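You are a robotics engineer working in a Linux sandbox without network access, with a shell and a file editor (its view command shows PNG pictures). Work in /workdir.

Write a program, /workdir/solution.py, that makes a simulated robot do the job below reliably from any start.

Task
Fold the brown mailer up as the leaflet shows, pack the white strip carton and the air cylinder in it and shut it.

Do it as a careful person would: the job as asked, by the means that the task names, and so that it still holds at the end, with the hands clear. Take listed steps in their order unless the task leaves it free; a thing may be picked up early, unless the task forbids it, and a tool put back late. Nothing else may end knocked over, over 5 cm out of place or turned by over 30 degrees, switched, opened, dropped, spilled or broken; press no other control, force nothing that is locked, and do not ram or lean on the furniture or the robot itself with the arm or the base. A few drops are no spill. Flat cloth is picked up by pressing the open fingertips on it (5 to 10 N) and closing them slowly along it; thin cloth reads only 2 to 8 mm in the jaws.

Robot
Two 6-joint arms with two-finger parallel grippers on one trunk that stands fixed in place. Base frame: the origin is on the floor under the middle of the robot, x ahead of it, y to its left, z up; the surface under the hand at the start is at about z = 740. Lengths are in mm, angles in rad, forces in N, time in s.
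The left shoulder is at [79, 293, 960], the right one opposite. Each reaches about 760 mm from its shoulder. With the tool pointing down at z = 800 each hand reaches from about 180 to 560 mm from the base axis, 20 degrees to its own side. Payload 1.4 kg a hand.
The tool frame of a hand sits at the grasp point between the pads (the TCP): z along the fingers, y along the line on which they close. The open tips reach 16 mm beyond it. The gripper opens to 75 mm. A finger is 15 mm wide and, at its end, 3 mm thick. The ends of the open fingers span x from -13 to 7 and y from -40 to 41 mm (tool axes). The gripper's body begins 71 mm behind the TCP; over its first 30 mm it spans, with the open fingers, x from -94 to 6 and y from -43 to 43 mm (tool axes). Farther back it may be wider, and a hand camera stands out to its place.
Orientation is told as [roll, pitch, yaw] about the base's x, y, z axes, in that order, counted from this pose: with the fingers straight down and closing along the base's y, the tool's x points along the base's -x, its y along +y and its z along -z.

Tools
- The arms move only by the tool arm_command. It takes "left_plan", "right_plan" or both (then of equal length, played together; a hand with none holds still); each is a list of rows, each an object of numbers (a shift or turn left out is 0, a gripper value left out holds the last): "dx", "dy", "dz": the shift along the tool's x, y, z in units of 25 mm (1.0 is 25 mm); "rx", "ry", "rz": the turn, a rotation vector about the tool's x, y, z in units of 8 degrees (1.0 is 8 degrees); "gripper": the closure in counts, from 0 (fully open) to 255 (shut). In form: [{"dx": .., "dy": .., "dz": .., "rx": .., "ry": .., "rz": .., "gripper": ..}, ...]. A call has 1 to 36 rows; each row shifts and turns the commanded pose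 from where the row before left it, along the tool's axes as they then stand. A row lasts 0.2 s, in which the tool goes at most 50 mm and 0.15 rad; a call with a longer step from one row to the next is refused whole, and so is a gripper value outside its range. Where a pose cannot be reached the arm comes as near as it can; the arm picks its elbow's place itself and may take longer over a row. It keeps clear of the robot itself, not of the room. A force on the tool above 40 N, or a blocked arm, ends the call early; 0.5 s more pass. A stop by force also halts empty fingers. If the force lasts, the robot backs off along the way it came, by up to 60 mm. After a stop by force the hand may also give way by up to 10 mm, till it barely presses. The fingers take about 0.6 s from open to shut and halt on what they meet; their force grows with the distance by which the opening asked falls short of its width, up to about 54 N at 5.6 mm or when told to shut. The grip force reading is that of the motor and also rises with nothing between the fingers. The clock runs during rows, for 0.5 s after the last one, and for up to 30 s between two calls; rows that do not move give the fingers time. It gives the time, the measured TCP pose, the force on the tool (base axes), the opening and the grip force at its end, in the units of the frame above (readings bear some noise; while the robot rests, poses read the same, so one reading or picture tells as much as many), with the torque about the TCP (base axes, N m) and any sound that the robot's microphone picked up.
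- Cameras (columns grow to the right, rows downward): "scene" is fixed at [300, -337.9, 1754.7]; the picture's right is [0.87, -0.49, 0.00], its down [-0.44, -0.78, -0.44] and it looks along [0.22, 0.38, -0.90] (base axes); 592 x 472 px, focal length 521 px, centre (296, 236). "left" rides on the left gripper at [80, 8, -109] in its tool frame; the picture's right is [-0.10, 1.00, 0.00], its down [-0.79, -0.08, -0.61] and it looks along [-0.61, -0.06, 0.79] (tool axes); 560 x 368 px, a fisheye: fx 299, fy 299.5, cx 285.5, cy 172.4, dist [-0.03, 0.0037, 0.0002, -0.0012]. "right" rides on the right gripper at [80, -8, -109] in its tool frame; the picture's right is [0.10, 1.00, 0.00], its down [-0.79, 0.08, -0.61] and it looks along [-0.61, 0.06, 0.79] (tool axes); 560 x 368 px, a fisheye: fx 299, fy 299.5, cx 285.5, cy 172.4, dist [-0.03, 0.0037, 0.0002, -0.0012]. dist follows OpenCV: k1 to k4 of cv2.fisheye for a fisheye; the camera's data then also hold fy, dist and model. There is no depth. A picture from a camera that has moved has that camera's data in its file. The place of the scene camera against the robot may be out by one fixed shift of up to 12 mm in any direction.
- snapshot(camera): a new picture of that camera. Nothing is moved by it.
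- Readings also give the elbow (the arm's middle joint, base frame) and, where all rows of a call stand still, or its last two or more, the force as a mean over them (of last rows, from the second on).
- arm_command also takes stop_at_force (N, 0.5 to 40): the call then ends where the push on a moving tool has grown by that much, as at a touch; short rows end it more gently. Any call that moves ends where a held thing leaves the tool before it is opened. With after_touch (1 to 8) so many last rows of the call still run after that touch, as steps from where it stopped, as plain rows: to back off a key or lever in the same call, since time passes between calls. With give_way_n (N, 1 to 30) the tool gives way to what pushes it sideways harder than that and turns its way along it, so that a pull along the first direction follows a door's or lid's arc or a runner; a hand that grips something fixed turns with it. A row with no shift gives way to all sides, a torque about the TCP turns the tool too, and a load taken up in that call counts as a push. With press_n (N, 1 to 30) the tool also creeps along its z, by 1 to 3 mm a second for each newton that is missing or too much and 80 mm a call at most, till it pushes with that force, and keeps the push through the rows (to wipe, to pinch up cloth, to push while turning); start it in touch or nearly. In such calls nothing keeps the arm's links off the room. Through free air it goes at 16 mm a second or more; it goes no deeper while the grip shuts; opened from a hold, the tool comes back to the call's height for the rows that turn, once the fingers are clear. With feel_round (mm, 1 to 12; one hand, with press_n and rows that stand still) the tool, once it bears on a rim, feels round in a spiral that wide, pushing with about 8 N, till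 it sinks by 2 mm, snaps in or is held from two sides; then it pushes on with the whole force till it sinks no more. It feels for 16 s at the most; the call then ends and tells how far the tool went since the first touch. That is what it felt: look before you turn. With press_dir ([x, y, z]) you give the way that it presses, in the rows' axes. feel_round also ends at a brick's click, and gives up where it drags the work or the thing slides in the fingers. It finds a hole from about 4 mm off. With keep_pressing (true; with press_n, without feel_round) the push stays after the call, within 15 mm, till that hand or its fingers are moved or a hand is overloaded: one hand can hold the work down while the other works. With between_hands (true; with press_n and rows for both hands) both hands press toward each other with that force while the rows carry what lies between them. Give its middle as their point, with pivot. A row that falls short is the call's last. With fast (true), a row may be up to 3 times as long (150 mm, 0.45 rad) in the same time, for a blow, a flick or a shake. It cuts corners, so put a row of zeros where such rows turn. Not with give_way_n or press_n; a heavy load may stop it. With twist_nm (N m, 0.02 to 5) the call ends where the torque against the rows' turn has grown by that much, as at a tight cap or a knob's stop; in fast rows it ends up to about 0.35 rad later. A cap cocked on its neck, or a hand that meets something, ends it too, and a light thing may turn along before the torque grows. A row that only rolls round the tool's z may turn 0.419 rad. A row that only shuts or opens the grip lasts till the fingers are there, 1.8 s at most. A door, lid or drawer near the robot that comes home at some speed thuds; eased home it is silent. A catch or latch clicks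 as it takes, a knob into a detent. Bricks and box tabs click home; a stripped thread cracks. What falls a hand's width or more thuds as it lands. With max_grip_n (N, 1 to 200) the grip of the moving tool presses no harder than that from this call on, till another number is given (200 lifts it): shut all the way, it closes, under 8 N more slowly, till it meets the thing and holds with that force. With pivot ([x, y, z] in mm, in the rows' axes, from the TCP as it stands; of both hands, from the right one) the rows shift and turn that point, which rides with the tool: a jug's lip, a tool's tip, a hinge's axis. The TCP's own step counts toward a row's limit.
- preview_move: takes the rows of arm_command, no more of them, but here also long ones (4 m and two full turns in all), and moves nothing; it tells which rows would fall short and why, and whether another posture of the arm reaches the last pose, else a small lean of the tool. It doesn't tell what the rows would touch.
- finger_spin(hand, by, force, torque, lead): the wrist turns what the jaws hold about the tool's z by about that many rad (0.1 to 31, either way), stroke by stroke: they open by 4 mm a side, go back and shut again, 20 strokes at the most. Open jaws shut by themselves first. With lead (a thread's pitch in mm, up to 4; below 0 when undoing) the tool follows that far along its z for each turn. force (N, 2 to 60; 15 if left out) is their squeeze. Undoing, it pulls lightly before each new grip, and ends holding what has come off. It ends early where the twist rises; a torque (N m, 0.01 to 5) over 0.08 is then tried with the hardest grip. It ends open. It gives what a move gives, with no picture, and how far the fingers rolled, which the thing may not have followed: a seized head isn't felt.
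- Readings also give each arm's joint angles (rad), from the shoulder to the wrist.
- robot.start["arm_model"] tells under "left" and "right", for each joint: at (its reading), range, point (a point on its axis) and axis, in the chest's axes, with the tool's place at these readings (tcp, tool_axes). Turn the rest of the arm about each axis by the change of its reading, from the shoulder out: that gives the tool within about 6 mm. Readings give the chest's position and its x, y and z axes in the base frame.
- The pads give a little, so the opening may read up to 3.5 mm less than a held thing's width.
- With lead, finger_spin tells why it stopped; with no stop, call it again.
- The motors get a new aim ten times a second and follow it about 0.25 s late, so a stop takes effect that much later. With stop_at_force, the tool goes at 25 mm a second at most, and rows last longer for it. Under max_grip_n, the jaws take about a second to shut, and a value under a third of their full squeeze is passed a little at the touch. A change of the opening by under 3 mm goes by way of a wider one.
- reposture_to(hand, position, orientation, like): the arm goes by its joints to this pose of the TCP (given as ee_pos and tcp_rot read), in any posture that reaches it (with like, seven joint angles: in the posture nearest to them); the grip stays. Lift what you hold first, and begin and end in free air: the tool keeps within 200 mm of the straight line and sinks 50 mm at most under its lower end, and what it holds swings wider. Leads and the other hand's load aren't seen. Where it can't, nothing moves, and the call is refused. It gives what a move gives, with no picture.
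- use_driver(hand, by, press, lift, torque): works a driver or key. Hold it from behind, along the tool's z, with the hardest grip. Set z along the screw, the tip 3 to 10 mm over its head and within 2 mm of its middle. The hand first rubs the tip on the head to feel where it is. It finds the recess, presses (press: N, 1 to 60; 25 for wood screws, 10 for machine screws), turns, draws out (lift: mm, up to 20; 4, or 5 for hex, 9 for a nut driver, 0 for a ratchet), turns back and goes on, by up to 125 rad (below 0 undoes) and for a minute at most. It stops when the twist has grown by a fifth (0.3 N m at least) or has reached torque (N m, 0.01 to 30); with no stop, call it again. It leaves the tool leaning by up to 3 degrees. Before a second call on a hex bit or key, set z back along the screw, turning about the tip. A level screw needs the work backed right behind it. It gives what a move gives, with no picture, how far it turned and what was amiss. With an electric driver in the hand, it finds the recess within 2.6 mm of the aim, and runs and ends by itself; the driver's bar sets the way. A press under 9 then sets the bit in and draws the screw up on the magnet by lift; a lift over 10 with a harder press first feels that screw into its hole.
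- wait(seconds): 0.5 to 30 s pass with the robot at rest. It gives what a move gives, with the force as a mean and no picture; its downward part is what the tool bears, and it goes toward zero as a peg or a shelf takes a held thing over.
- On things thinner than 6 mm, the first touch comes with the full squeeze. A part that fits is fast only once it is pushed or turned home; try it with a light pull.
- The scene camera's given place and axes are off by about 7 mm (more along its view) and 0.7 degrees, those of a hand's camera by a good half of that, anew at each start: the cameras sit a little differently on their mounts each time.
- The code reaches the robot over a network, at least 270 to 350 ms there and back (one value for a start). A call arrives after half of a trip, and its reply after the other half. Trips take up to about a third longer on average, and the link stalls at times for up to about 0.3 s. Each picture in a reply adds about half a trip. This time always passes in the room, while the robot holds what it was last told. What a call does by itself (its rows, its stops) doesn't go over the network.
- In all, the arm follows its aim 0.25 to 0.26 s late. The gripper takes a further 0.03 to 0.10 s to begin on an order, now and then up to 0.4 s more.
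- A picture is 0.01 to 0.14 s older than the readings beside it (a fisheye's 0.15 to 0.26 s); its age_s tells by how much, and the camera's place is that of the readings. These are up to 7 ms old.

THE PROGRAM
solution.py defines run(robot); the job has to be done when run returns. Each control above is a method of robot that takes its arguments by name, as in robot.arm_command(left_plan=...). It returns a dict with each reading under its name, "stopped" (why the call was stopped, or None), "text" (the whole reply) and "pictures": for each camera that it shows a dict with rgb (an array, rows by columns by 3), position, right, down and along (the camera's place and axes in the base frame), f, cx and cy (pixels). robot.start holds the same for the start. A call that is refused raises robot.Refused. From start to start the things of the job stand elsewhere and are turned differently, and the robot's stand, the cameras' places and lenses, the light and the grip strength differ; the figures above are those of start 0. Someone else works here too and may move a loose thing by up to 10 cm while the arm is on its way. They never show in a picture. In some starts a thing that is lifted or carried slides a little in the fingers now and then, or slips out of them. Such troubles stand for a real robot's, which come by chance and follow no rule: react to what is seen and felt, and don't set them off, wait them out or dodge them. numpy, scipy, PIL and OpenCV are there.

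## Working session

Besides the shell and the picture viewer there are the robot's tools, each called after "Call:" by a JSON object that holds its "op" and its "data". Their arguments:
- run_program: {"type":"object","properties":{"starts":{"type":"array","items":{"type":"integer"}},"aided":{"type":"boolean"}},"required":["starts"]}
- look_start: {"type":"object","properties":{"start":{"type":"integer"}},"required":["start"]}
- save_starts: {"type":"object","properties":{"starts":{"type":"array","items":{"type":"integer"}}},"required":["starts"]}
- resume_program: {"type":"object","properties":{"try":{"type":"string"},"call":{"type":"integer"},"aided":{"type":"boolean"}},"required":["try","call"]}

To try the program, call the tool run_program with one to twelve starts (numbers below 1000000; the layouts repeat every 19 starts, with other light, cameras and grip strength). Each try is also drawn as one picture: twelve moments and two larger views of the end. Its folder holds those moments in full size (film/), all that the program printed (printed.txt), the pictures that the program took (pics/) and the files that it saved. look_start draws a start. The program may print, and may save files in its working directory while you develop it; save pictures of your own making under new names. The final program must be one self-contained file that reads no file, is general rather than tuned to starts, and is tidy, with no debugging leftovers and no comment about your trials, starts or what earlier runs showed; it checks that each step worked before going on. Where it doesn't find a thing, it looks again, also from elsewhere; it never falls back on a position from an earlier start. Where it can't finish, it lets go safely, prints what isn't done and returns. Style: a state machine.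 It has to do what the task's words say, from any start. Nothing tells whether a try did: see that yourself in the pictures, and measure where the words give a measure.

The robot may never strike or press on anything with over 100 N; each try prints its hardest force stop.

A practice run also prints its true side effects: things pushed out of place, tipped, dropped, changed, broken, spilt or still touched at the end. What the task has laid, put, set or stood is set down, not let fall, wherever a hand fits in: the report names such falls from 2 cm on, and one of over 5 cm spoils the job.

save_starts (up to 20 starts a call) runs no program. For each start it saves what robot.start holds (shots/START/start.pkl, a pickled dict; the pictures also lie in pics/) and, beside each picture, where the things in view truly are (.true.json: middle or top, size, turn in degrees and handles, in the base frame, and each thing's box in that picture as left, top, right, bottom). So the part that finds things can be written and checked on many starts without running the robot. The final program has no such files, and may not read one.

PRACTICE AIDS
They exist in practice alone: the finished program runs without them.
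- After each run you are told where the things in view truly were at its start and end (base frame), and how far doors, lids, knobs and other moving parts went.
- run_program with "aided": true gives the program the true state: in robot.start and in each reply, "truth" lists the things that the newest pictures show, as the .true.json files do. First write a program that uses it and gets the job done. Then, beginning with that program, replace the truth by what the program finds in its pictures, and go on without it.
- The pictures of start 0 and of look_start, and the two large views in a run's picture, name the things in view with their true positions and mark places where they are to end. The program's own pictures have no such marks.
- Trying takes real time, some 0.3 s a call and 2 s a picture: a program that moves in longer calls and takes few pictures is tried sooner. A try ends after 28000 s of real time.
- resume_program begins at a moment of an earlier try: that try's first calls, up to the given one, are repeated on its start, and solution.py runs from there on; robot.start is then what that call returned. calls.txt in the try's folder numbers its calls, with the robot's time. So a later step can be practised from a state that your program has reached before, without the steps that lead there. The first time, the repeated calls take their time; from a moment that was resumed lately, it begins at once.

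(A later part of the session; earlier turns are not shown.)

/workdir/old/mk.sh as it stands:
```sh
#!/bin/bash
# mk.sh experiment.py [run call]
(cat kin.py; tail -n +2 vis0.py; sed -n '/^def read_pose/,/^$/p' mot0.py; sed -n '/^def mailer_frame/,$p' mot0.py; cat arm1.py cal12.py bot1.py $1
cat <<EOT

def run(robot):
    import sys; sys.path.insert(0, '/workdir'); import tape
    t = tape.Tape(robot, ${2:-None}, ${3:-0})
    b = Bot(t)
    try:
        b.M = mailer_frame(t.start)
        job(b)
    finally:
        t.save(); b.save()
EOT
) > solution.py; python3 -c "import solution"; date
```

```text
truly, at the start (base frame, mm): brown mailer middle [398.0, 30.0, 742.0], turned -109.0 degrees; white strip carton middle [615.0, -351.0, 750.0], turned -3.0 degrees; brown mailer inside top [402.0, 29.0, 743.0], turned -109.0 degrees; air cylinder middle [395.0, 284.0, 751.0], turned 98.0 degrees; brown mailer left front ear middle [356.0, 179.0, 741.0], turned to -0.0 degrees (shut 90.0, open 0.0); brown mailer front wall middle [313.0, 60.0, 741.0], turned to 0.0 degrees (shut 90.0, open 0.0); red plug gauge middle [532.0, -508.0, 782.0], turned -90.0 degrees; green plug gauge middle [532.0, -578.0, 782.0], turned -90.0 degrees; brown mailer left outer wall middle [443.0, 157.0, 741.0], turned to -0.0 degrees (shut 90.0, open 0.0); brown mailer left wall top middle [455.0, 190.0, 741.0], turned to 0.0 degrees (shut 90.0, open 0.0); brown mailer left inner wall middle [466.0, 222.0, 741.0], turned to 0.0 degrees (shut 90.0, open 0.0); brown mailer right front ear middle [272.0, -59.0, 741.0], turned to 0.0 degrees (shut 90.0, open 0.0); yellow oil bottle middle [562.0, -652.0, 790.0], turned -90.0 degrees; brown mailer left back ear middle [524.0, 119.0, 742.0], turned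 to 0.0 degrees (shut 90.0, open 0.0); brown mailer back wall middle [484.0, 0.0, 742.0], turned to -0.0 degrees (shut 90.0, open 0.0); brown mailer right outer wall middle [353.0, -97.0, 742.0], turned to -0.0 degrees (shut 90.0, open 0.0)
truly, at the end (base frame, mm): brown mailer middle [407.0, 12.0, 741.0], turned -92.0 degrees; leaflet middle [345.0, 561.0, 873.0], turned 180.0 degrees; brown mailer left wall top middle [411.0, 112.0, 805.0], turned to 75.7 degrees (shut 90.0, open 0.0); red plug gauge middle [532.0, -508.0, 782.0], turned -90.0 degrees; green plug gauge middle [532.0, -578.0, 782.0], turned -90.0 degrees; brown mailer left front ear middle [374.0, 113.0, 775.0], turned to 89.5 degrees (shut 90.0, open 0.0); brown mailer left outer wall middle [411.0, 116.0, 773.0], turned to 89.7 degrees (shut 90.0, open 0.0); brown mailer left inner wall middle [411.0, 108.0, 775.0], turned to 103.5 degrees (shut 90.0, open 0.0)
truly, parts that move: brown mailer left front ear turns from 90 (shut) to 0 (open) degrees: -0 at the start, -10.3 to 148.1 on the way, 89.5 at the end; brown mailer front wall turns from 90 (shut) to 0 (open) degrees: 0 at the start, 0 to 139.8 on the way, 83.3 at the end; brown mailer left outer wall turns from 90 (shut) to 0 (open) degrees: -0 at the start, -0.6 to 90.5 on the way, 89.7 at the end; brown mailer left wall top turns from 90 (shut) to 0 (open) degrees: 0 at the start, 0 to 80.2 on the way, 75.7 at the end; brown mailer left inner wall turns from 90 (shut) to 0 (open) degrees: 0 at the start, 0 to 129.3 on the way, 103.5 at the end; brown mailer right front ear turns from 90 (shut) to 0 (open) degrees: 0 at the start, -10.3 to 146.8 on the way, 89.7 at the end; brown mailer left back ear turns from 90 (shut) to 0 (open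) degrees: 0 at the start, -5.6 to 148 on the way, 89.5 at the end; brown mailer back wall turns from 90 (shut) to 0 (open) degrees: -0 at the start, -0 to 137.5 on the way, 87.9 at the end
END shut t=1027 ['M(407,12,-2.0)', 'LFe=90', 'Li=104', 'Lo=90', 'Lt=76', 'Lw=89']

start 190: the program ran to its end; ended at 982 s after 420 calls; force stops 0; side effects: none; picture: runs/067_start190/film.png
truly, at the start (base frame, mm): brown mailer middle [430.0, 6.0, 741.0], turned -116.0 degrees; white strip carton middle [627.0, -292.0, 750.0], turned -51.0 degrees; brown mailer inside top [433.0, 5.0, 743.0], turned -116.0 degrees; air cylinder middle [553.0, 355.0, 749.0], turned -72.0 degrees; green plug gauge middle [532.0, -478.0, 782.0], turned -90.0 degrees; brown mailer front wall middle [349.0, 47.0, 741.0], turned to 0.0 degrees (shut 90.0, open 0.0); brown mailer left front ear middle [406.0, 159.0, 741.0], turned to -0.0 degrees (shut 90.0, open 0.0); red plug gauge middle [532.0, -408.0, 782.0], turned -90.0 degrees; yellow oil bottle middle [562.0, -552.0, 790.0], turned -90.0 degrees; brown mailer left outer wall middle [490.0, 127.0, 741.0], turned to -0.0 degrees (shut 90.0, open 0.0); brown mailer right front ear middle [294.0, -67.0, 741.0], turned to -0.0 degrees (shut 90.0, open 0.0); brown mailer left wall top middle [505.0, 159.0, 741.0], turned to 0.0 degrees (shut 90.0, open 0.0); brown mailer left inner wall middle [521.0, 189.0, 741.0], turned to 0.0 degrees (shut 90.0, open 0.0); brown mailer right outer wall middle [370.0, -114.0, 741.0], turned to -0.0 degrees (shut 90.0, open 0.0); brown mailer left back ear middle [566.0, 80.0, 741.0], turned to 0.0 degrees (shut 90.0, open 0.0); brown mailer back wall middle [511.0, -34.0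, 741.0], turned to -0.0 degrees (shut 90.0, open 0.0)
truly, at the end (base frame, mm): brown mailer middle [393.0, 16.0, 741.0], turned -90.0 degrees; leaflet middle [345.0, 661.0, 873.0], turned 180.0 degrees; brown mailer left wall top middle [393.0, 116.0, 805.0], turned to 77.0 degrees (shut 90.0, open 0.0); brown mailer left front ear middle [356.0, 116.0, 775.0], turned to 89.5 degrees (shut 90.0, open 0.0); green plug gauge middle [532.0, -478.0, 782.0], turned -90.0 degrees; brown mailer left outer wall middle [393.0, 119.0, 773.0], turned to 89.7 degrees (shut 90.0, open 0.0); brown mailer left inner wall middle [393.0, 112.0, 775.0], turned to 102.1 degrees (shut 90.0, open 0.0); red plug gauge middle [532.0, -408.0, 782.0], turned -90.0 degrees; yellow oil bottle middle [562.0, -552.0, 790.0], turned -90.0 degrees
truly, parts that move: brown mailer front wall turns from 90 (shut) to 0 (open) degrees: 0 at the start, 0 to 138.3 on the way, 83.4 at the end; brown mailer left front ear turns from 90 (shut) to 0 (open) degrees: -0 at the start, -7.2 to 148.1 on the way, 89.5 at the end; brown mailer left outer wall turns from 90 (shut) to 0 (open) degrees: -0 at the start, -0.7 to 90.4 on the way, 89.7 at the end; brown mailer right front ear turns from 90 (shut) to 0 (open) degrees: -0 at the start, -7.2 to 144.1 on the way, 89.6 at the end; brown mailer left wall top turns from 90 (shut) to 0 (open) degrees: 0 at the start, 0 to 80.9 on the way, 77 at the end; brown mailer left inner wall turns from 90 (shut) to 0 (open) degrees: 0 at the start, -0.1 to 132.5 on the way, 102.1 at the end; brown mailer right outer wall turns from 90 (shut) to 0 (open) degrees: -0 at the start, -0 to 90.5 on the way, 89.6 at the end; brown mailer left back ear turns from 90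 (shut) to 0 (open) degrees: 0 at the start, -10.2 to 146 on the way, 89.5 at the end
FORCED twist
END shut t=982 ['M(393,16,0.0)', 'LFe=90', 'Li=102', 'Lo=90', 'Lt=77']

start 191: the program ran to its end; ended at 1020 s after 421 calls; force stops 0; side effects: none; picture: runs/067_start191/film.png
truly, at the start (base frame, mm): brown mailer middle [396.0, -80.0, 741.0], turned -123.0 degrees; white strip carton middle [562.0, -358.0, 750.0], turned 16.0 degrees; brown mailer inside top [399.0, -82.0, 743.0], turned -123.0 degrees; air cylinder middle [551.0, 249.0, 749.0], turned 42.0 degrees; brown mailer left front ear middle [389.0, 74.0, 741.0], turned to -0.0 degrees (shut 90.0, open 0.0); brown mailer front wall middle [320.0, -31.0, 741.0], turned to 0.0 degrees (shut 90.0, open 0.0); brown mailer left outer wall middle [469.0, 33.0, 741.0], turned to -0.0 degrees (shut 90.0, open 0.0); brown mailer left wall top middle [488.0, 63.0, 741.0], turned to 0.0 degrees (shut 90.0, open 0.0); brown mailer left inner wall middle [507.0, 91.0, 741.0], turned to 0.0 degrees (shut 90.0, open 0.0); brown mailer right front ear middle [252.0, -138.0, 741.0], turned to -0.0 degrees (shut 90.0, open 0.0); brown mailer left back ear middle [539.0, -22.0, 741.0], turned to 0.0 degrees (shut 90.0, open 0.0); brown mailer back wall middle [472.0, -129.0, 741.0], turned to -0.0 degrees (shut 90.0, open 0.0); brown mailer right outer wall middle [323.0, -193.0, 741.0], turned to -0.0 degrees (shut 90.0, open 0.0); brown mailer right inner wall middle [285.0, -251.0, 741.0], turned to 0.0 degrees (shut 90.0, open 0.0); brown mailer right wall top middle [304.0, -223.0, 741.0], turned to 0.0 degrees (shut 90.0, open 0.0); red plug gauge middle [532.0, -508.0, 782.0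], turned -90.0 degrees
truly, at the end (base frame, mm): brown mailer middle [396.0, 14.0, 741.0], turned -93.0 degrees; leaflet middle [345.0, 561.0, 873.0], turned 180.0 degrees; brown mailer left wall top middle [402.0, 114.0, 805.0], turned to 77.9 degrees (shut 90.0, open 0.0); brown mailer left front ear middle [365.0, 116.0, 775.0], turned to 89.7 degrees (shut 90.0, open 0.0); green plug gauge middle [532.0, -578.0, 782.0], turned -90.0 degrees; red plug gauge middle [532.0, -508.0, 782.0], turned -90.0 degrees; brown mailer left outer wall middle [402.0, 117.0, 773.0], turned to 89.7 degrees (shut 90.0, open 0.0); brown mailer left inner wall middle [401.0, 110.0, 775.0], turned to 101.3 degrees (shut 90.0, open 0.0)
truly, parts that move: brown mailer left front ear turns from 90 (shut) to 0 (open) degrees: -0 at the start, -6.7 to 150.1 on the way, 89.7 at the end; brown mailer front wall turns from 90 (shut) to 0 (open) degrees: 0 at the start, 0 to 138.1 on the way, 83.3 at the end; brown mailer left outer wall turns from 90 (shut) to 0 (open) degrees: -0 at the start, -0.7 to 90.7 on the way, 89.7 at the end; brown mailer left wall top turns from 90 (shut) to 0 (open) degrees: 0 at the start, -0.1 to 80 on the way, 77.9 at the end; brown mailer left inner wall turns from 90 (shut) to 0 (open) degrees: 0 at the start, -0.1 to 130.4 on the way, 101.3 at the end; brown mailer right front ear turns from 90 (shut) to 0 (open) degrees: -0 at the start, -6.7 to 145.6 on the way, 89.8 at the end; brown mailer left back ear turns from 90 (shut) to 0 (open) degrees: 0 at the start, -8.4 to 151 on the way, 89.5 at the end; brown mailer back wall turns from 90 (shut) to 0 (open) degrees: -0 at the start, -0 to 138.9 on the way, 91.2 at the end
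END shut t=1020 ['M(396,14,-3.0)', 'LFe=90', 'Li=101', 'Lo=90', 'Lt=78', 'Lw=89']

start 192: the program ran to its end; ended at 1002 s after 432 calls; force stops 0; side effects: none; picture: runs/067_start192/film.png
truly, at the start (base frame, mm): brown mailer middle [296.0, -91.0, 741.0], turned -73.0 degrees; white strip carton middle [532.0, -256.0, 750.0], turned -169.0 degrees; brown mailer inside top [300.0, -90.0, 743.0], turned -73.0 degrees; air cylinder middle [354.0, 269.0, 749.0], turned 126.0 degrees; brown mailer left wall top middle [245.0, 71.0, 741.0], turned to 0.0 degrees (shut 90.0, open 0.0); brown mailer left outer wall middle [255.0, 38.0, 741.0], turned to -0.0 degrees (shut 90.0, open 0.0); brown mailer left inner wall middle [234.0, 104.0, 741.0], turned to 0.0 degrees (shut 90.0, open 0.0); brown mailer left back ear middle [343.0, 56.0, 741.0], turned to 0.0 degrees (shut 90.0, open 0.0); brown mailer left front ear middle [173.0, 3.0, 741.0], turned to -0.0 degrees (shut 90.0, open 0.0); brown mailer left lid wing middle [433.0, 73.0, 741.0], turned to 0.0 degrees (shut 90.0, open 0.0); brown mailer back wall middle [382.0, -64.0, 741.0], turned to -0.0 degrees (shut 90.0, open 0.0); red plug gauge middle [432.0, -508.0, 782.0], turned -90.0 degrees; brown mailer front wall middle [210.0, -118.0, 741.0], turned to 0.0 degrees (shut 90.0, open 0.0); green plug gauge middle [432.0, -578.0, 782.0], turned -90.0 degrees; brown mailer lid middle [467.0, -37.0, 741.0], turned to -0.0 degrees (shut 90.0, open 0.0); brown mailer right inner wall middle [357.0, -286.0, 741.0], turned to 0.0 degrees (shut 90.0, open 0.0)
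truly, at the end (base frame, mm): brown mailer middle [395.0, 5.0, 741.0], turned -91.0 degrees; leaflet middle [245.0, 561.0, 873.0], turned 180.0 degrees; red plug gauge middle [432.0, -508.0, 782.0], turned -90.0 degrees; green plug gauge middle [432.0, -578.0, 782.0], turned -90.0 degrees; yellow oil bottle middle [462.0, -652.0, 790.0], turned -90.0 degrees; brown mailer left wall top middle [396.0, 105.0, 805.0], turned to 78.0 degrees (shut 90.0, open 0.0); brown mailer left front ear middle [360.0, 105.0, 774.0], turned to 89.5 degrees (shut 90.0, open 0.0); brown mailer left outer wall middle [396.0, 108.0, 773.0], turned to 89.6 degrees (shut 90.0, open 0.0); brown mailer left inner wall middle [396.0, 101.0, 775.0], turned to 101.2 degrees (shut 90.0, open 0.0)
truly, parts that move: brown mailer left wall top turns from 90 (shut) to 0 (open) degrees: 0 at the start, 0 to 80.1 on the way, 78 at the end; brown mailer left outer wall turns from 90 (shut) to 0 (open) degrees: -0 at the start, -0 to 90.5 on the way, 89.6 at the end; brown mailer left inner wall turns from 90 (shut) to 0 (open) degrees: 0 at the start, 0 to 128.6 on the way, 101.2 at the end; brown mailer left back ear turns from 90 (shut) to 0 (open) degrees: 0 at the start, -7.1 to 145.2 on the way, 89.5 at the end; brown mailer left front ear turns from 90 (shut) to 0 (open) degrees: -0 at the start, -4.5 to 147.6 on the way, 89.5 at the end; brown mailer left lid wing turns from 90 (shut) to 0 (open) degrees: 0 at the start, 0 to 148.2 on the way, 89.1 at the end; brown mailer back wall turns from 90 (shut) to 0 (open) degrees: -0 at the start, -0 to 138.3 on the way, 87.8 at the end; brown mailer front wall turns from 90 (shut) to 0 (open) degrees: 0 at the start, 0 to 136.9 on the way, 83.4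 at the end
END shut t=1002 ['M(395,5,-1.0)', 'LFe=90', 'Li=101', 'Lo=90', 'Lt=78']

start 193: the program ran to its end; ended at 1012 s after 420 calls; force stops 0; side effects: none; picture: runs/067_start193/film.png
truly, at the start (base frame, mm): brown mailer middle [325.0, 156.0, 741.0], turned -118.0 degrees; white strip carton middle [496.0, -216.0, 750.0], turned -76.0 degrees; brown mailer inside top [329.0, 154.0, 743.0], turned -118.0 degrees; air cylinder middle [275.0, 361.0, 751.0], turned -19.0 degrees; red plug gauge middle [432.0, -408.0, 782.0], turned -90.0 degrees; green plug gauge middle [432.0, -478.0, 782.0], turned -90.0 degrees; yellow oil bottle middle [462.0, -552.0, 790.0], turned -90.0 degrees; brown mailer left front ear middle [306.0, 309.0, 741.0], turned to -0.0 degrees (shut 90.0, open 0.0); brown mailer front wall middle [245.0, 199.0, 742.0], turned to 0.0 degrees (shut 90.0, open 0.0); brown mailer left outer wall middle [389.0, 275.0, 741.0], turned to -0.0 degrees (shut 90.0, open 0.0); brown mailer left wall top middle [405.0, 306.0, 741.0], turned to -0.0 degrees (shut 90.0, open 0.0); brown mailer left inner wall middle [421.0, 336.0, 741.0], turned to -0.0 degrees (shut 90.0, open 0.0); brown mailer left back ear middle [463.0, 226.0, 741.0], turned to 0.0 degrees (shut 90.0, open 0.0); brown mailer back wall middle [405.0, 114.0, 741.0], turned to -0.0 degrees (shut 90.0, open 0.0); brown mailer right front ear middle [187.0, 87.0, 741.0], turned to -0.0 degrees (shut 90.0, open 0.0); brown mailer right outer wall middle [262.0, 37.0, 741.0], turned to 0.0 degrees (shut 90.0, open 0.0)
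truly, at the end (base frame, mm): brown mailer middle [404.0, 19.0, 741.0], turned -92.0 degrees; green plug gauge middle [432.0, -478.0, 782.0], turned -90.0 degrees; leaflet middle [245.0, 661.0, 873.0], turned 180.0 degrees; yellow oil bottle middle [462.0, -552.0, 790.0], turned -90.0 degrees; red plug gauge middle [432.0, -408.0, 782.0], turned -90.0 degrees; brown mailer left wall top middle [408.0, 119.0, 805.0], turned to 76.4 degrees (shut 90.0, open 0.0); brown mailer left front ear middle [371.0, 121.0, 774.0], turned to 89.5 degrees (shut 90.0, open 0.0); brown mailer left outer wall middle [408.0, 123.0, 773.0], turned to 89.7 degrees (shut 90.0, open 0.0); brown mailer left inner wall middle [407.0, 116.0, 775.0], turned to 102.7 degrees (shut 90.0, open 0.0)
truly, parts that move: brown mailer left front ear turns from 90 (shut) to 0 (open) degrees: -0 at the start, -8 to 149.2 on the way, 89.5 at the end; brown mailer front wall turns from 90 (shut) to 0 (open) degrees: 0 at the start, 0 to 138.7 on the way, 83.4 at the end; brown mailer left outer wall turns from 90 (shut) to 0 (open) degrees: -0 at the start, -0 to 90.4 on the way, 89.7 at the end; brown mailer left wall top turns from 90 (shut) to 0 (open) degrees: -0 at the start, -0 to 79.9 on the way, 76.4 at the end; brown mailer left inner wall turns from 90 (shut) to 0 (open) degrees: -0 at the start, -0.1 to 129.9 on the way, 102.7 at the end; brown mailer left back ear turns from 90 (shut) to 0 (open) degrees: 0 at the start, -8 to 144.2 on the way, 89.5 at the end; brown mailer back wall turns from 90 (shut) to 0 (open) degrees: -0 at the start, -0 to 138.7 on the way, 87.2 at the end; brown mailer right front ear turns from 90 (shut) to 0 (open) degrees: -0 at the start, -8 to 147.9 on the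 way, 89.6 at the end
FORCED twist
END shut t=1012 ['M(404,19,-2.0)', 'LFe=90', 'Li=103', 'Lo=90', 'Lt=76']

start 197: the program ran to its end; ended at 1079 s after 452 calls; force stops 1, the hardest at 40 N; side effects: none; picture: runs/067_start197/film.png
truly, at the start (base frame, mm): brown mailer middle [337.0, 41.0, 741.0], turned -116.0 degrees; white strip carton middle [551.0, -316.0, 750.0], turned -77.0 degrees; brown mailer inside top [341.0, 40.0, 743.0], turned -116.0 degrees; air cylinder middle [547.0, 252.0, 749.0], turned 75.0 degrees; leaflet middle [245.0, 561.0, 873.0], turned 180.0 degrees; brown mailer right wall top middle [264.0, -112.0, 741.0], turned to 0.0 degrees (shut 90.0, open 0.0); brown mailer right outer wall middle [279.0, -80.0, 741.0], turned to -0.0 degrees (shut 90.0, open 0.0); brown mailer right back ear middle [363.0, -111.0, 741.0], turned to 0.0 degrees (shut 90.0, open 0.0); brown mailer right inner wall middle [249.0, -143.0, 741.0], turned to 0.0 degrees (shut 90.0, open 0.0); brown mailer right lid wing middle [450.0, -141.0, 741.0], turned to 0.0 degrees (shut 90.0, open 0.0); brown mailer right front ear middle [202.0, -34.0, 741.0], turned to -0.0 degrees (shut 90.0, open 0.0); brown mailer back wall middle [419.0, 2.0, 741.0], turned to -0.0 degrees (shut 90.0, open 0.0); brown mailer lid middle [499.0, -36.0, 741.0], turned to -0.0 degrees (shut 90.0, open 0.0); brown mailer front wall middle [256.0, 80.0, 741.0], turned to 0.0 degrees (shut 90.0, open 0.0); brown mailer tuck flap middle [576.0, -73.0, 741.0], turned to -0.0 degrees (shut 90.0, open 0.0); brown mailer left back ear middle [472.0, 117.0, 741.0], turned to 0.0 degrees (shut 90.0, open 0.0)
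truly, at the end (base frame, mm): brown mailer middle [416.0, 13.0, 741.0], turned -94.0 degrees; leaflet middle [245.0, 561.0, 873.0], turned 180.0 degrees; red plug gauge middle [432.0, -508.0, 782.0], turned -90.0 degrees; green plug gauge middle [432.0, -578.0, 782.0], turned -90.0 degrees; yellow oil bottle middle [462.0, -652.0, 790.0], turned -90.0 degrees; brown mailer left wall top middle [423.0, 113.0, 805.0], turned to 78.2 degrees (shut 90.0, open 0.0); brown mailer left front ear middle [387.0, 116.0, 774.0], turned to 89.5 degrees (shut 90.0, open 0.0); brown mailer left outer wall middle [424.0, 116.0, 773.0], turned to 89.6 degrees (shut 90.0, open 0.0); brown mailer left inner wall middle [423.0, 109.0, 775.0], turned to 101.0 degrees (shut 90.0, open 0.0)
truly, parts that move: brown mailer right wall top turns from 90 (shut) to 0 (open) degrees: 0 at the start, 0 to 80.3 on the way, 78.5 at the end; brown mailer right outer wall turns from 90 (shut) to 0 (open) degrees: -0 at the start, -0 to 90.4 on the way, 89.6 at the end; brown mailer right back ear turns from 90 (shut) to 0 (open) degrees: 0 at the start, -6.3 to 135.5 on the way, 89.5 at the end; brown mailer right inner wall turns from 90 (shut) to 0 (open) degrees: 0 at the start, -0.1 to 135 on the way, 100.7 at the end; brown mailer right lid wing turns from 90 (shut) to 0 (open) degrees: 0 at the start, 0 to 144.1 on the way, 89.1 at the end; brown mailer right front ear turns from 90 (shut) to 0 (open) degrees: -0 at the start, -6.7 to 144.4 on the way, 89.5 at the end; brown mailer back wall turns from 90 (shut) to 0 (open) degrees: -0 at the start, -0.1 to 137.9 on the way, 85.9 at the end; brown mailer lid turns from 90 (shut) to 0 (open) degrees: -0 at the start, -0 to 96.4 on the way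, 96.4 at the end
TROUBLE 66 turn_blank a move was cut short (stopped in row 12 (left hand): the force on the tool passed its limit at 40 N  [('turn_blank', 1354), ('drag', 1337), ('go', 371)]
END shut t=1079 ['M(416,13,-4.0)', 'LFe=90', 'Li=101', 'Lo=90', 'Lt=78']
```

```bash
cd /workdir && ls src && cat mk.sh final.sh tr.sh && wc -l src/*.py && ./tr.sh 067_start183 tuck 120 | cut -c1-200
```

```text
a_geo.py
b_arm.py
c_box.py
d_see.py
dev.py
e_job.py
head.txt
over.py
tail.txt
#!/bin/bash
# mk.sh FIRST LAST [run call]   (- for none)
q() { [ "$1" = "-" ] && echo None || echo "'$1'"; }
(cat src/[a-y]_*.py | sed 's/#% //'; cat src/dev.py; [ -f src/over.py ] && cat src/over.py
echo "FIRST=$(q "$1"); LAST=$(q "$2"); RESUME=${3:+('$3',$4)}${3:+ or }None") > solution.py; python3 -c "import solution"; date
#!/bin/bash
# builds the final solution.py from src/
(cat src/head.txt; cat src/[a-y]_*.py | grep -v '^ *#[@%]'; cat src/tail.txt) > ${1:-solution.py}; python3 wrap.py ${1:-solution.py}; python3 -c "import ast,sys; ast.parse(open('${1:-solution.py}').read())"; wc ${1:-solution.py}; date
#!/bin/bash
# tr.sh DIR FROM [N] [width]
sed -n "/^== .* $2/,\$p" runs/$1*/trace.txt | head -${3:-60} | cut -c1-${4:-200}
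   147 src/a_geo.py
   301 src/b_arm.py
    47 src/c_box.py
   361 src/d_see.py
    96 src/dev.py
  1095 src/e_job.py
     9 src/over.py
  2056 total
== 398 tuck t=943 13:11:56
399 anchor:6 left(-1.3,-0.1,-2.5) t=945.3
400 anchor:6 right(0.7,0.7,-0.8) t=946.4
401 bend_flap:3 l(55,73,219)d(2,3,-3)F(0,0,-0)w50 flap=-1 lid=6
402 bend_flap:4 l(55,73,219)d(2,3,-2)F(-0,1,2)w2 M(389,11,3.0) flap=1 lid=5
403 bend_flap:10 l(7,73,156)d(-2,2,-7)F(-1,0,8)w2 M(406,8,0.0) flap=90 F=83 LFe=90 Lo=90 lid=28
404 take_wedg:8 r(20,0,148)d(0,1,3)F(0,-1,1)w70 B=87
405 take_wedg:9 r(41,0,146)d(3,-1,1)F(-2,-1,5)w42 M(408,8,0.0) lid=29 Rt=78
406 take_wedg:10 l(6,73,158)d(-3,2,-9)F(1,-0,0)w7
407 take_wedg:11 l(15,200,225)d(-1,0,0)F(-5,-0,-1)w50 RBe=90 Ri=101 Ro=90
408 take_wedg:15 r(41,0,146)d(1,-1,1)F(-3,-0,4)w39 flap=92 lid=31
409 take_wedg:16
410 flap_in_j:2 #46 right
   see 0.87 28971 M(412,7,0.1) err(2.2,-2.2,-0.1) lid=31/31 flap=93/92
   flap 92 depth 1
411 take_wedg:15 r(41,0,146)d(-2,-1,-4)F(-0,0,5)w35 M(410,8,-0.7) flap=93 lid=34 RFe=90
412 take_wedg:16
413 flap_in_j:2 #47 right
   see 0.76 28410 M(413,7,-0.5) err(1.3,-2.1,0.0) lid=35/34 flap=96/93
   flap 95 depth 3
414 take_wedg:15 r(41,0,149)d(-3,-1,-5)F(-3,-1,4)w32 M(411,8,-0.7) flap=92 lid=37 Rw=87
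415 take_wedg:16
416 flap_in_j:2 #48 right
   see 0.45 27506 M(409,5,-4.9) err(-3.9,-3.6,-4.3) lid=39/37 flap=108/92
   flap 99 depth 4
417 take_wedg:15 r(41,0,151)d(-5,-1,-6)F(-3,-1,3)w28 M(414,8,-1.6) flap=88
418 take_wedg:16
419 flap_in_j:2 #49 right
   see 0.84 29426 M(417,6,-1.4) err(1.9,-1.7,-0.1) lid=38/37 flap=90/88
   flap 88 depth -1
420 take_wedg:15 r(41,0,152)d(-7,-1,-5)F(-3,-0,4)w24 flap=85 Lw=87
421 take_wedg:16
422 flap_in_j:2 #50 right
   see 0.38 28021 M(407,12,-7.8) err(-8.3,3.8,-6.4) lid=40/37 flap=102/85
   flap 103 depth 4
TROUBLE 422 tuck lid and flap are not between the jaws [('tuck', 1910), ('take_wedge', 1884)]
tuck: lid and flap are not between the jaws
423 let_go:6 l(15,200,225)d(-0,0,0)F(0,-0,1)w75
424 let_go:6 r(32,-24,191)d(-2,0,-5)F(0,-0,-2)w74 M(414,7,-1.6) flap=55 Lw=86 lid=20 RBe=90 Rw=86
425 stand_asi:9 l(15,200,260)d(0,-1,-2)F(-4,1,-2)w75
426 stand_asi:10 l(-61,405,305)d(0,0,1)F(3,2,3)w75
427 stand_asi:9 r(32,-24,260)d(1,0,-1)F(2,1,1)w74
428 stand_asi:10 r(-200,-538,305)d(1,1,1)F(-1,0,-1)w74 M(414,7,-1.0) LBe=90 LFe=90 Li=101 Lo=90
429 anchor:6 left(0.2,0.9,0.1) t=1011.6
430 anchor:6 right(0.7,0.2,0.3) t=1012.8
431 see:3 #51 scene
   see 0.96 5244 M(416,6,-1.1) err(0.2,-1.2,-0.3)
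   see 0.96 5244 M(416,6,-1.1) err(0.2,-1.2,-0.3)
   see 0.93 5223 M(416,7,-1.6) err(0.1,-0.5,-0.8) lid=24/? flap=54/55
== 431 tuck t=1013 13:13:43
432 slide:4 r(-64,0,38)d(-1,2,4)F(1,1,0)w40 M(414,8,-1.4) B=87 F=83 lid=15 RBe=90 RFe=90 Ri=101 Ro=90 Rt=78
433 slide:5 r(-64,0,38)d(-1,0,1)F(1,1,1)w2g53 M(412,8,-1.6) lid=16
434 slide:10 r(-105,1,38)d(7,-0,2)F(2,-1,2)w2g53 M(378,11,-0.3 t0 z1)
435 slide:12 r(-64,0,38)d(3,-2,-1)F(0,0,-1)w40 M(378,11,-0.3)
436 slide:13 r(-115,0,100)d(-0,-2,-2)F(-1,-2,-1)w40 M(378,11,0.0) flap=50 Lw=86 Rw=85
437 rise:7 l(-45,200,130)d(1,1,4)F(-1,1,1)w75 r(-45,-200,130)d(2,-3,-3)F(4,1,0)w40 M(378,10,0.0) LBe=90 Lo=90 RBe=90
438 see:3 #52 scene
   see 0.88 4556 M(380,11,-0.1) err(0.8,0.2,-0.3)
439 anchor:6 left(0.3,1.0,1.2) t=1036.2
440 anchor:6 right(0.4,-1.0,-1.4) t=1037.2
441 bend_flap:3 l(9,73,193)d(0,1,3)F(1,1,1)w50 flap=48 lid=16
442 bend_flap:4 l(9,73,193)d(0,1,1)F(1,1,-0)w2 M(380,12,0.0 t1 z3) flap=55 LFe=90 lid=13
443 bend_flap:10 l(-2,73,150)d(-3,1,-9)F(-0,-0,2)w3 M(396,9,-5.0 t0 z1) flap=87 F=83 lid=37 Rw=87
444 take_wedg:8 r(11,0,143)d(-2,2,3)F(2,1,0)w70 M(396,9,-4.3 t0 z1) B=87
445 take_wedg:9 r(32,0,143)d(-1,-2,-0)F(-1,0,5)w43 M(398,9,-4.1 t1 z1) flap=88
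446 take_wedg:10 l(-3,73,151)d(-3,1,-9)F(1,0,-2)w8 M(398,9,-4.1) flap=87 Rw=86
447 take_wedg:11 l(15,200,225)d(-1,1,1)F(-3,-0,-1)w50 M(398,10,-3.7) flap=86 Li=102 RFe=90 Ri=101 Ro=90 Rw=87
448 take_wedg:15 r(32,0,143)d(-3,-1,-5)F(-3,1,4)w39 M(399,10,-3.9) flap=90 Lw=87 lid=40
449 take_wedg:16
450 flap_in_j:2 #53 right
   see 0.19 27299 M(390,3,4.9) err(-9.9,-8.7,8.6) lid=31/40 flap=97/90
   flap 109 depth 12
451 take_wedg:15 r(32,0,146)d(-4,-2,-7)F(-1,0,3)w35
452 take_wedg:16
453 flap_in_j:2 #54 right
   see 0.87 29682 M(402,8,-3.8) err(1.9,-2.2,-0.1) lid=40/40 flap=92/90
   flap 90 depth 0
454 take_wedg:15 r(32,0,149)d(-5,-1,-7)F(-3,-0,3)w32 flap=88
455 take_wedg:16
456 flap_in_j:2 #55 right
   see 0.87 29643 M(402,9,-3.7) err(1.8,-1.6,-0.0) lid=40/40 flap=89/88
   flap 87 depth -1
457 take_wedg:15 r(32,0,150)d(-6,-3,-6)F(-2,-0,3)w29 M(401,10,-3.7) flap=84
458 take_wedg:16 M(402,10,-3.8)
459 flap_in_j:2 #56 right
   see 0.84 29737 M(405,8,-3.5) err(1.7,-2.2,0.1) lid=41/40 flap=85/84
   flap 84 depth -2
460 take_wedg:15 r(32,0,149)d(-4,-2,-5)F(-3,-1,4)w25 M(408,10,-3.9) flap=79 Lw=88 lid=42
461 take_wedg:16
462 flap_in_j:2 #57 right
   see 0.85 30442 M(409,9,-3.5) err(-0.5,-1.6,0.1) lid=44/42 flap=80/79
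   flap 81 depth -3
TROUBLE 462 tuck lid and flap are not between the jaws [('tuck', 1910), ('take_wedge', 1884)]
tuck: lid and flap are not between the jaws
463 let_go:6 l(15,200,225)d(-1,1,1)F(-0,-0,-0)w75
464 let_go:6 r(20,-24,187)d(-1,0,-7)F(-2,-1,-2)w75 B=88 flap=55 Lw=86 lid=22 RBe=90 Rw=86
465 stand_asi:9 l(15,200,260)d(1,1,-1)F(-1,-0,0)w75
466 stand_asi:10 l(-81,399,305)d(-0,0,-2)F(2,-0,2)w75
467 stand_asi:9 r(20,-24,260)d(-1,-3,-7)F(-1,0,-2)w75
468 stand_asi:10 r(-150,-551,305)d(0,2,2)F(-1,3,-4)w75 M(408,10,-4.0) LBe=90 LFe=90 Li=102 Lo=90
469 anchor:6 left(-0.2,-0.8,-1.7) t=1100.5
470 anchor:6 right(0.7,0.7,1.2) t=1101.6
471 see:3 #58 scene
   see 0.96 5836 M(410,9,-3.0) err(0.9,-1.8,0.8)
   see 0.96 5836 M(410,9,-3.0) err(0.9,-1.8,0.8)
   see 0.94 5842 M(410,9,-2.9) err(0.6,-1.8,0.9) lid=20/? flap=56/55
== 471 tuck t=1102 13:15:45
472 slide:4 r(-64,0,38)d(0,1,22)F(-2,-1,8)w39 M(431,29,-6.4) B=87 F=84 lid=23 RBe=90 RFe=90 Ri=101 Ro=90 Rt=78 Rw=85
473 slide:5 r(-64,0,38)d(14,2,25)F(1,-1,8)w0g40 M(429,30,-6.3 t1 z2) F=83
TROUBLE 473 tuck the front wall was missed [('tuck', 1903), ('ready', 1571), ('slide', 1530)]
tuck: the front wall was missed
474 let_go:6 r(-69,0,83)d(2,-4,-4)F(1,0,-0)w0 M(429,29,-6.7) lid=22
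475 stand_asi:9 r(-69,0,260)d(-1,1,-3)F(0,1,1)w0 M(429,29,-7.0) Lw=86
476 stand_asi:10 r(-151,-557,305)d(-1,2,-1)F(-1,3,-4)w75 LBe=90 Li=102 Lo=90
477 anchor:6 left(0.1,-0.4,-1.0) t=1122.8
478 anchor:6 right(-0.3,0.3,0.2) t=1123.9
479 see:3 #59 scene
   see 0.97 5522 M(431,28,-6.2) err(0.2,-1.7,0.7)
   see 0.78 3810 M(433,28,-6.2) err(2.6,-1.4,0.6)
   see 0.76 2115 M(433,28,-6.2) err(2.3,-1.4,0.6)
```

```bash
cd /workdir && sed -n '/def bend_flap/,$p' src/e_job.py
```

```text
    def bend_flap(self, lid):
        """Takes the tuck flap by its end and bends it past square, while the lid comes to that angle."""
        start, flap = self.lid, self.angles.get('flap', 0)
        self.move({'left': [BY_FLAP, self.flap_grip(start, flap, 0, 50, 50), self.flap_grip(start, flap, 0, 0, 50)]}, step=25, rest=1)
        self.move({'left': [self.flap_grip(start, flap)]}, rest=1)
        if self.arms.width('left') < 1.2:
            self.angles['flap'] = (flap + 30) % 80
            self.expect()
            raise Trouble('the flap was missed')
        #@ flap=104, lid=lid - self.angles['back']
        self.move({'left': [self.flap_grip(start, flap, 4)] + [self.flap_grip(lid, a, 4.5) for a in (16, 35, 55, 75, 92, 110) if a > flap + 10]},
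                  step=7, turn=.08, retries=6)
        self.check_pinch('left')

    def flap_in_jaws(self, lid):
        """The flap's angle, from how deep the right hand's camera sees its crease between the jaws."""
        fit = self.fit(self.eyes.look('right'), {**self.angles, 'lid': lid - self.angles['back'], 'flap': 112}, {'lid': 8, 'flap': 12}, 8, 3)
        tips = [(6, side * self.arms.width('right') / 2, 16) for side in (1, -1)]
        near, far = apply(inv(fit.box @ panel_poses(fit.angles)['lid']) @ self.arms.tool('right'), tips)
        #% print('   flap', round(180 - math.degrees(math.atan2(near[2] - far[2], 237 - near[0]))), 'depth %.0f' % (237 - near[0]))
        return 180 - math.degrees(math.atan2(near[2] - far[2], 237 - near[0]))

    def take_wedge(self, lid):
        """Takes lid and flap like a wedge with the right hand, and the left hand away. Gives the jaws' opening.

        The jaws bend the flap on till it can't slide out, but no farther: it has to spring back against the front wall.
        """
        wedge = lambda width: self.wedge_grip(lid + 9, width, 4, 1)
        width, more = 42, (0, 0, 0)
        wide = Way(apply(wedge(width).T, (6, 0, 16)), wedge(width).R, (6, 0, 16), width=70)
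        self.move({'right': [wide.but(P=(-20, 170, 240), R=lean(35, -45, 10)), wide.shifted(z=50), wide]}, step=25, rest=1)
        self.move({'right': [wedge(width)]}, rest=3, retries=6)
        self.move({'left': [self.flap_grip(lid, 108, width=8)]}, rest=2, retries=6)
        self.move({'left': [self.flap_grip(lid, 108, 0, 50, 8), BY_FLAP]}, step=20, retries=6)
        while width > 25:
            width = min(width, self.arms.width('right')) - 3.5
            #@ flap=120
            more, _ = self.firmly('right', [wedge(width)], (0, 0, 1), more, rest=2, retries=6, max_grip_n=7)
            self.arms.wait(.8)
            if self.flap_in_jaws(lid + 9) > WEDGE_FLAP:
                return width
        raise Trouble('lid and flap are not between the jaws')

    def lower_wedge(self, width):
        """Carries the wedge down till the flap is behind the front wall. Gives how far the hand is led ahead."""
        ahead = 0
        for lid, along in ((117, 3.4), (125, 2.8), (133, 2.3), (141, 1.8), (148, 1.5), (154, 1.3), (158, 1.2), (160, 1.2)):
            tangent = self.lid_pose(lid)[:3, 2]
            #@ lid=lid - self.angles['back']
            self.move({'right': [self.wedge_grip(lid, width, along, 1.5).shifted(*ahead * tangent).but(width=None)]}, step=6, rest=1, retries=6)
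            short = self.arms.lag('right') @ self.frame[:3, :3] @ tangent - ahead
            ahead = np.clip(ahead + .7 * short, -8, 25)
        if short > 15:
            raise Trouble('the wings do not go in')
        return ahead

    def tuck(self):
        """Bends the flap, carries it down behind the front wall, frees it there and presses the lid home."""
        if self.lid > 140:
            return 'shut'
        self.ready()
        turn = lambda lid: lid - self.angles['back']
        start = min(self.lid + 8, 108)
        bent = {'lid': 13, 'flap': 58}
        self.expect(bent)
        self.bend_flap(start)
        self.angles.update(bent)
        width = self.take_wedge(start)
        self.expect({'lid': turn(181), 'flap': 84, 'left wing': 89, 'right wing': 89}, {'lid': turn(160), 'flap': 22})
        ahead = min(self.lower_wedge(width), 15)
        #@ flap=92, lid=turn(164)
        self.move({'right': [self.wedge_grip(lid, wide, 0, 2.5, tilt).shifted(z=-ahead) for lid, wide, tilt in ((162, width + 7, 35), (164, width + 15, 20))]},
                  step=5, retries=6, max_grip_n=200)
        #@ flap=84, lid=turn(181)
        self.move({'right': [self.wedge_grip(lid, 64, 0, down, tilt) for lid, down, tilt in ((169, 3, 6), (176, 5, 0))]}, step=5, retries=6)
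        self.press_lid(64, 10)
        return 'tuck'

    def press_lid(self, width, seconds):
        """Holds the lid down for a while with the right hand's far jaw."""
        self.move({'right': [self.wedge_grip(182, width, 0, 9, 0)]}, step=5, retries=6)
        self.arms.wait(seconds)
        self.move({'right': [self.wedge_grip(181, width, tilt=0).shifted(z=z) for z in (0, 30)]}, step=4)
        self.arms.wait(5)
        self.review()

    def lid_is_down(self):
        """Looks along the mailer's top with the left hand's camera, whose own pose is fitted along."""
        self.move({'left': [SIDE_VIEW]}, rest=2)
        view = self.eyes.look('left')
        self.move({'left': [BESIDE]})
        def state(u):
            back, lid, flap, front = (89, 176, 84, 84) + u[6:] * (3, 8, 5, 2)
            box = self.box @ twist(u[:6] * (5, 5, 4, .02, .02, .035))
            return box, {**self.angles, 'back': back, 'lid': lid - back, 'flap': flap, 'front': front}
        u, _, share = settle([view], state, 10)
        angles = state(u)[1]
        #% print('   lid %.2f %.1f' % (share, angles['back'] + angles['lid']))
        return share > FIT - .12 and angles['back'] + angles['lid'] > 177.5

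    def shut(self):
        """Presses the lid again if it has come up."""
        if self.lid_is_down():
            return 'done'
        if self.visits['shut'] > 4:
            raise Trouble('the lid is not seen to stay down')
        self.move({'right': [self.wedge_grip(181, 0, tilt=0).shifted(z=z) for z in (70, 25)]})
        self.press_lid(0, 20)
        return 'shut'
```

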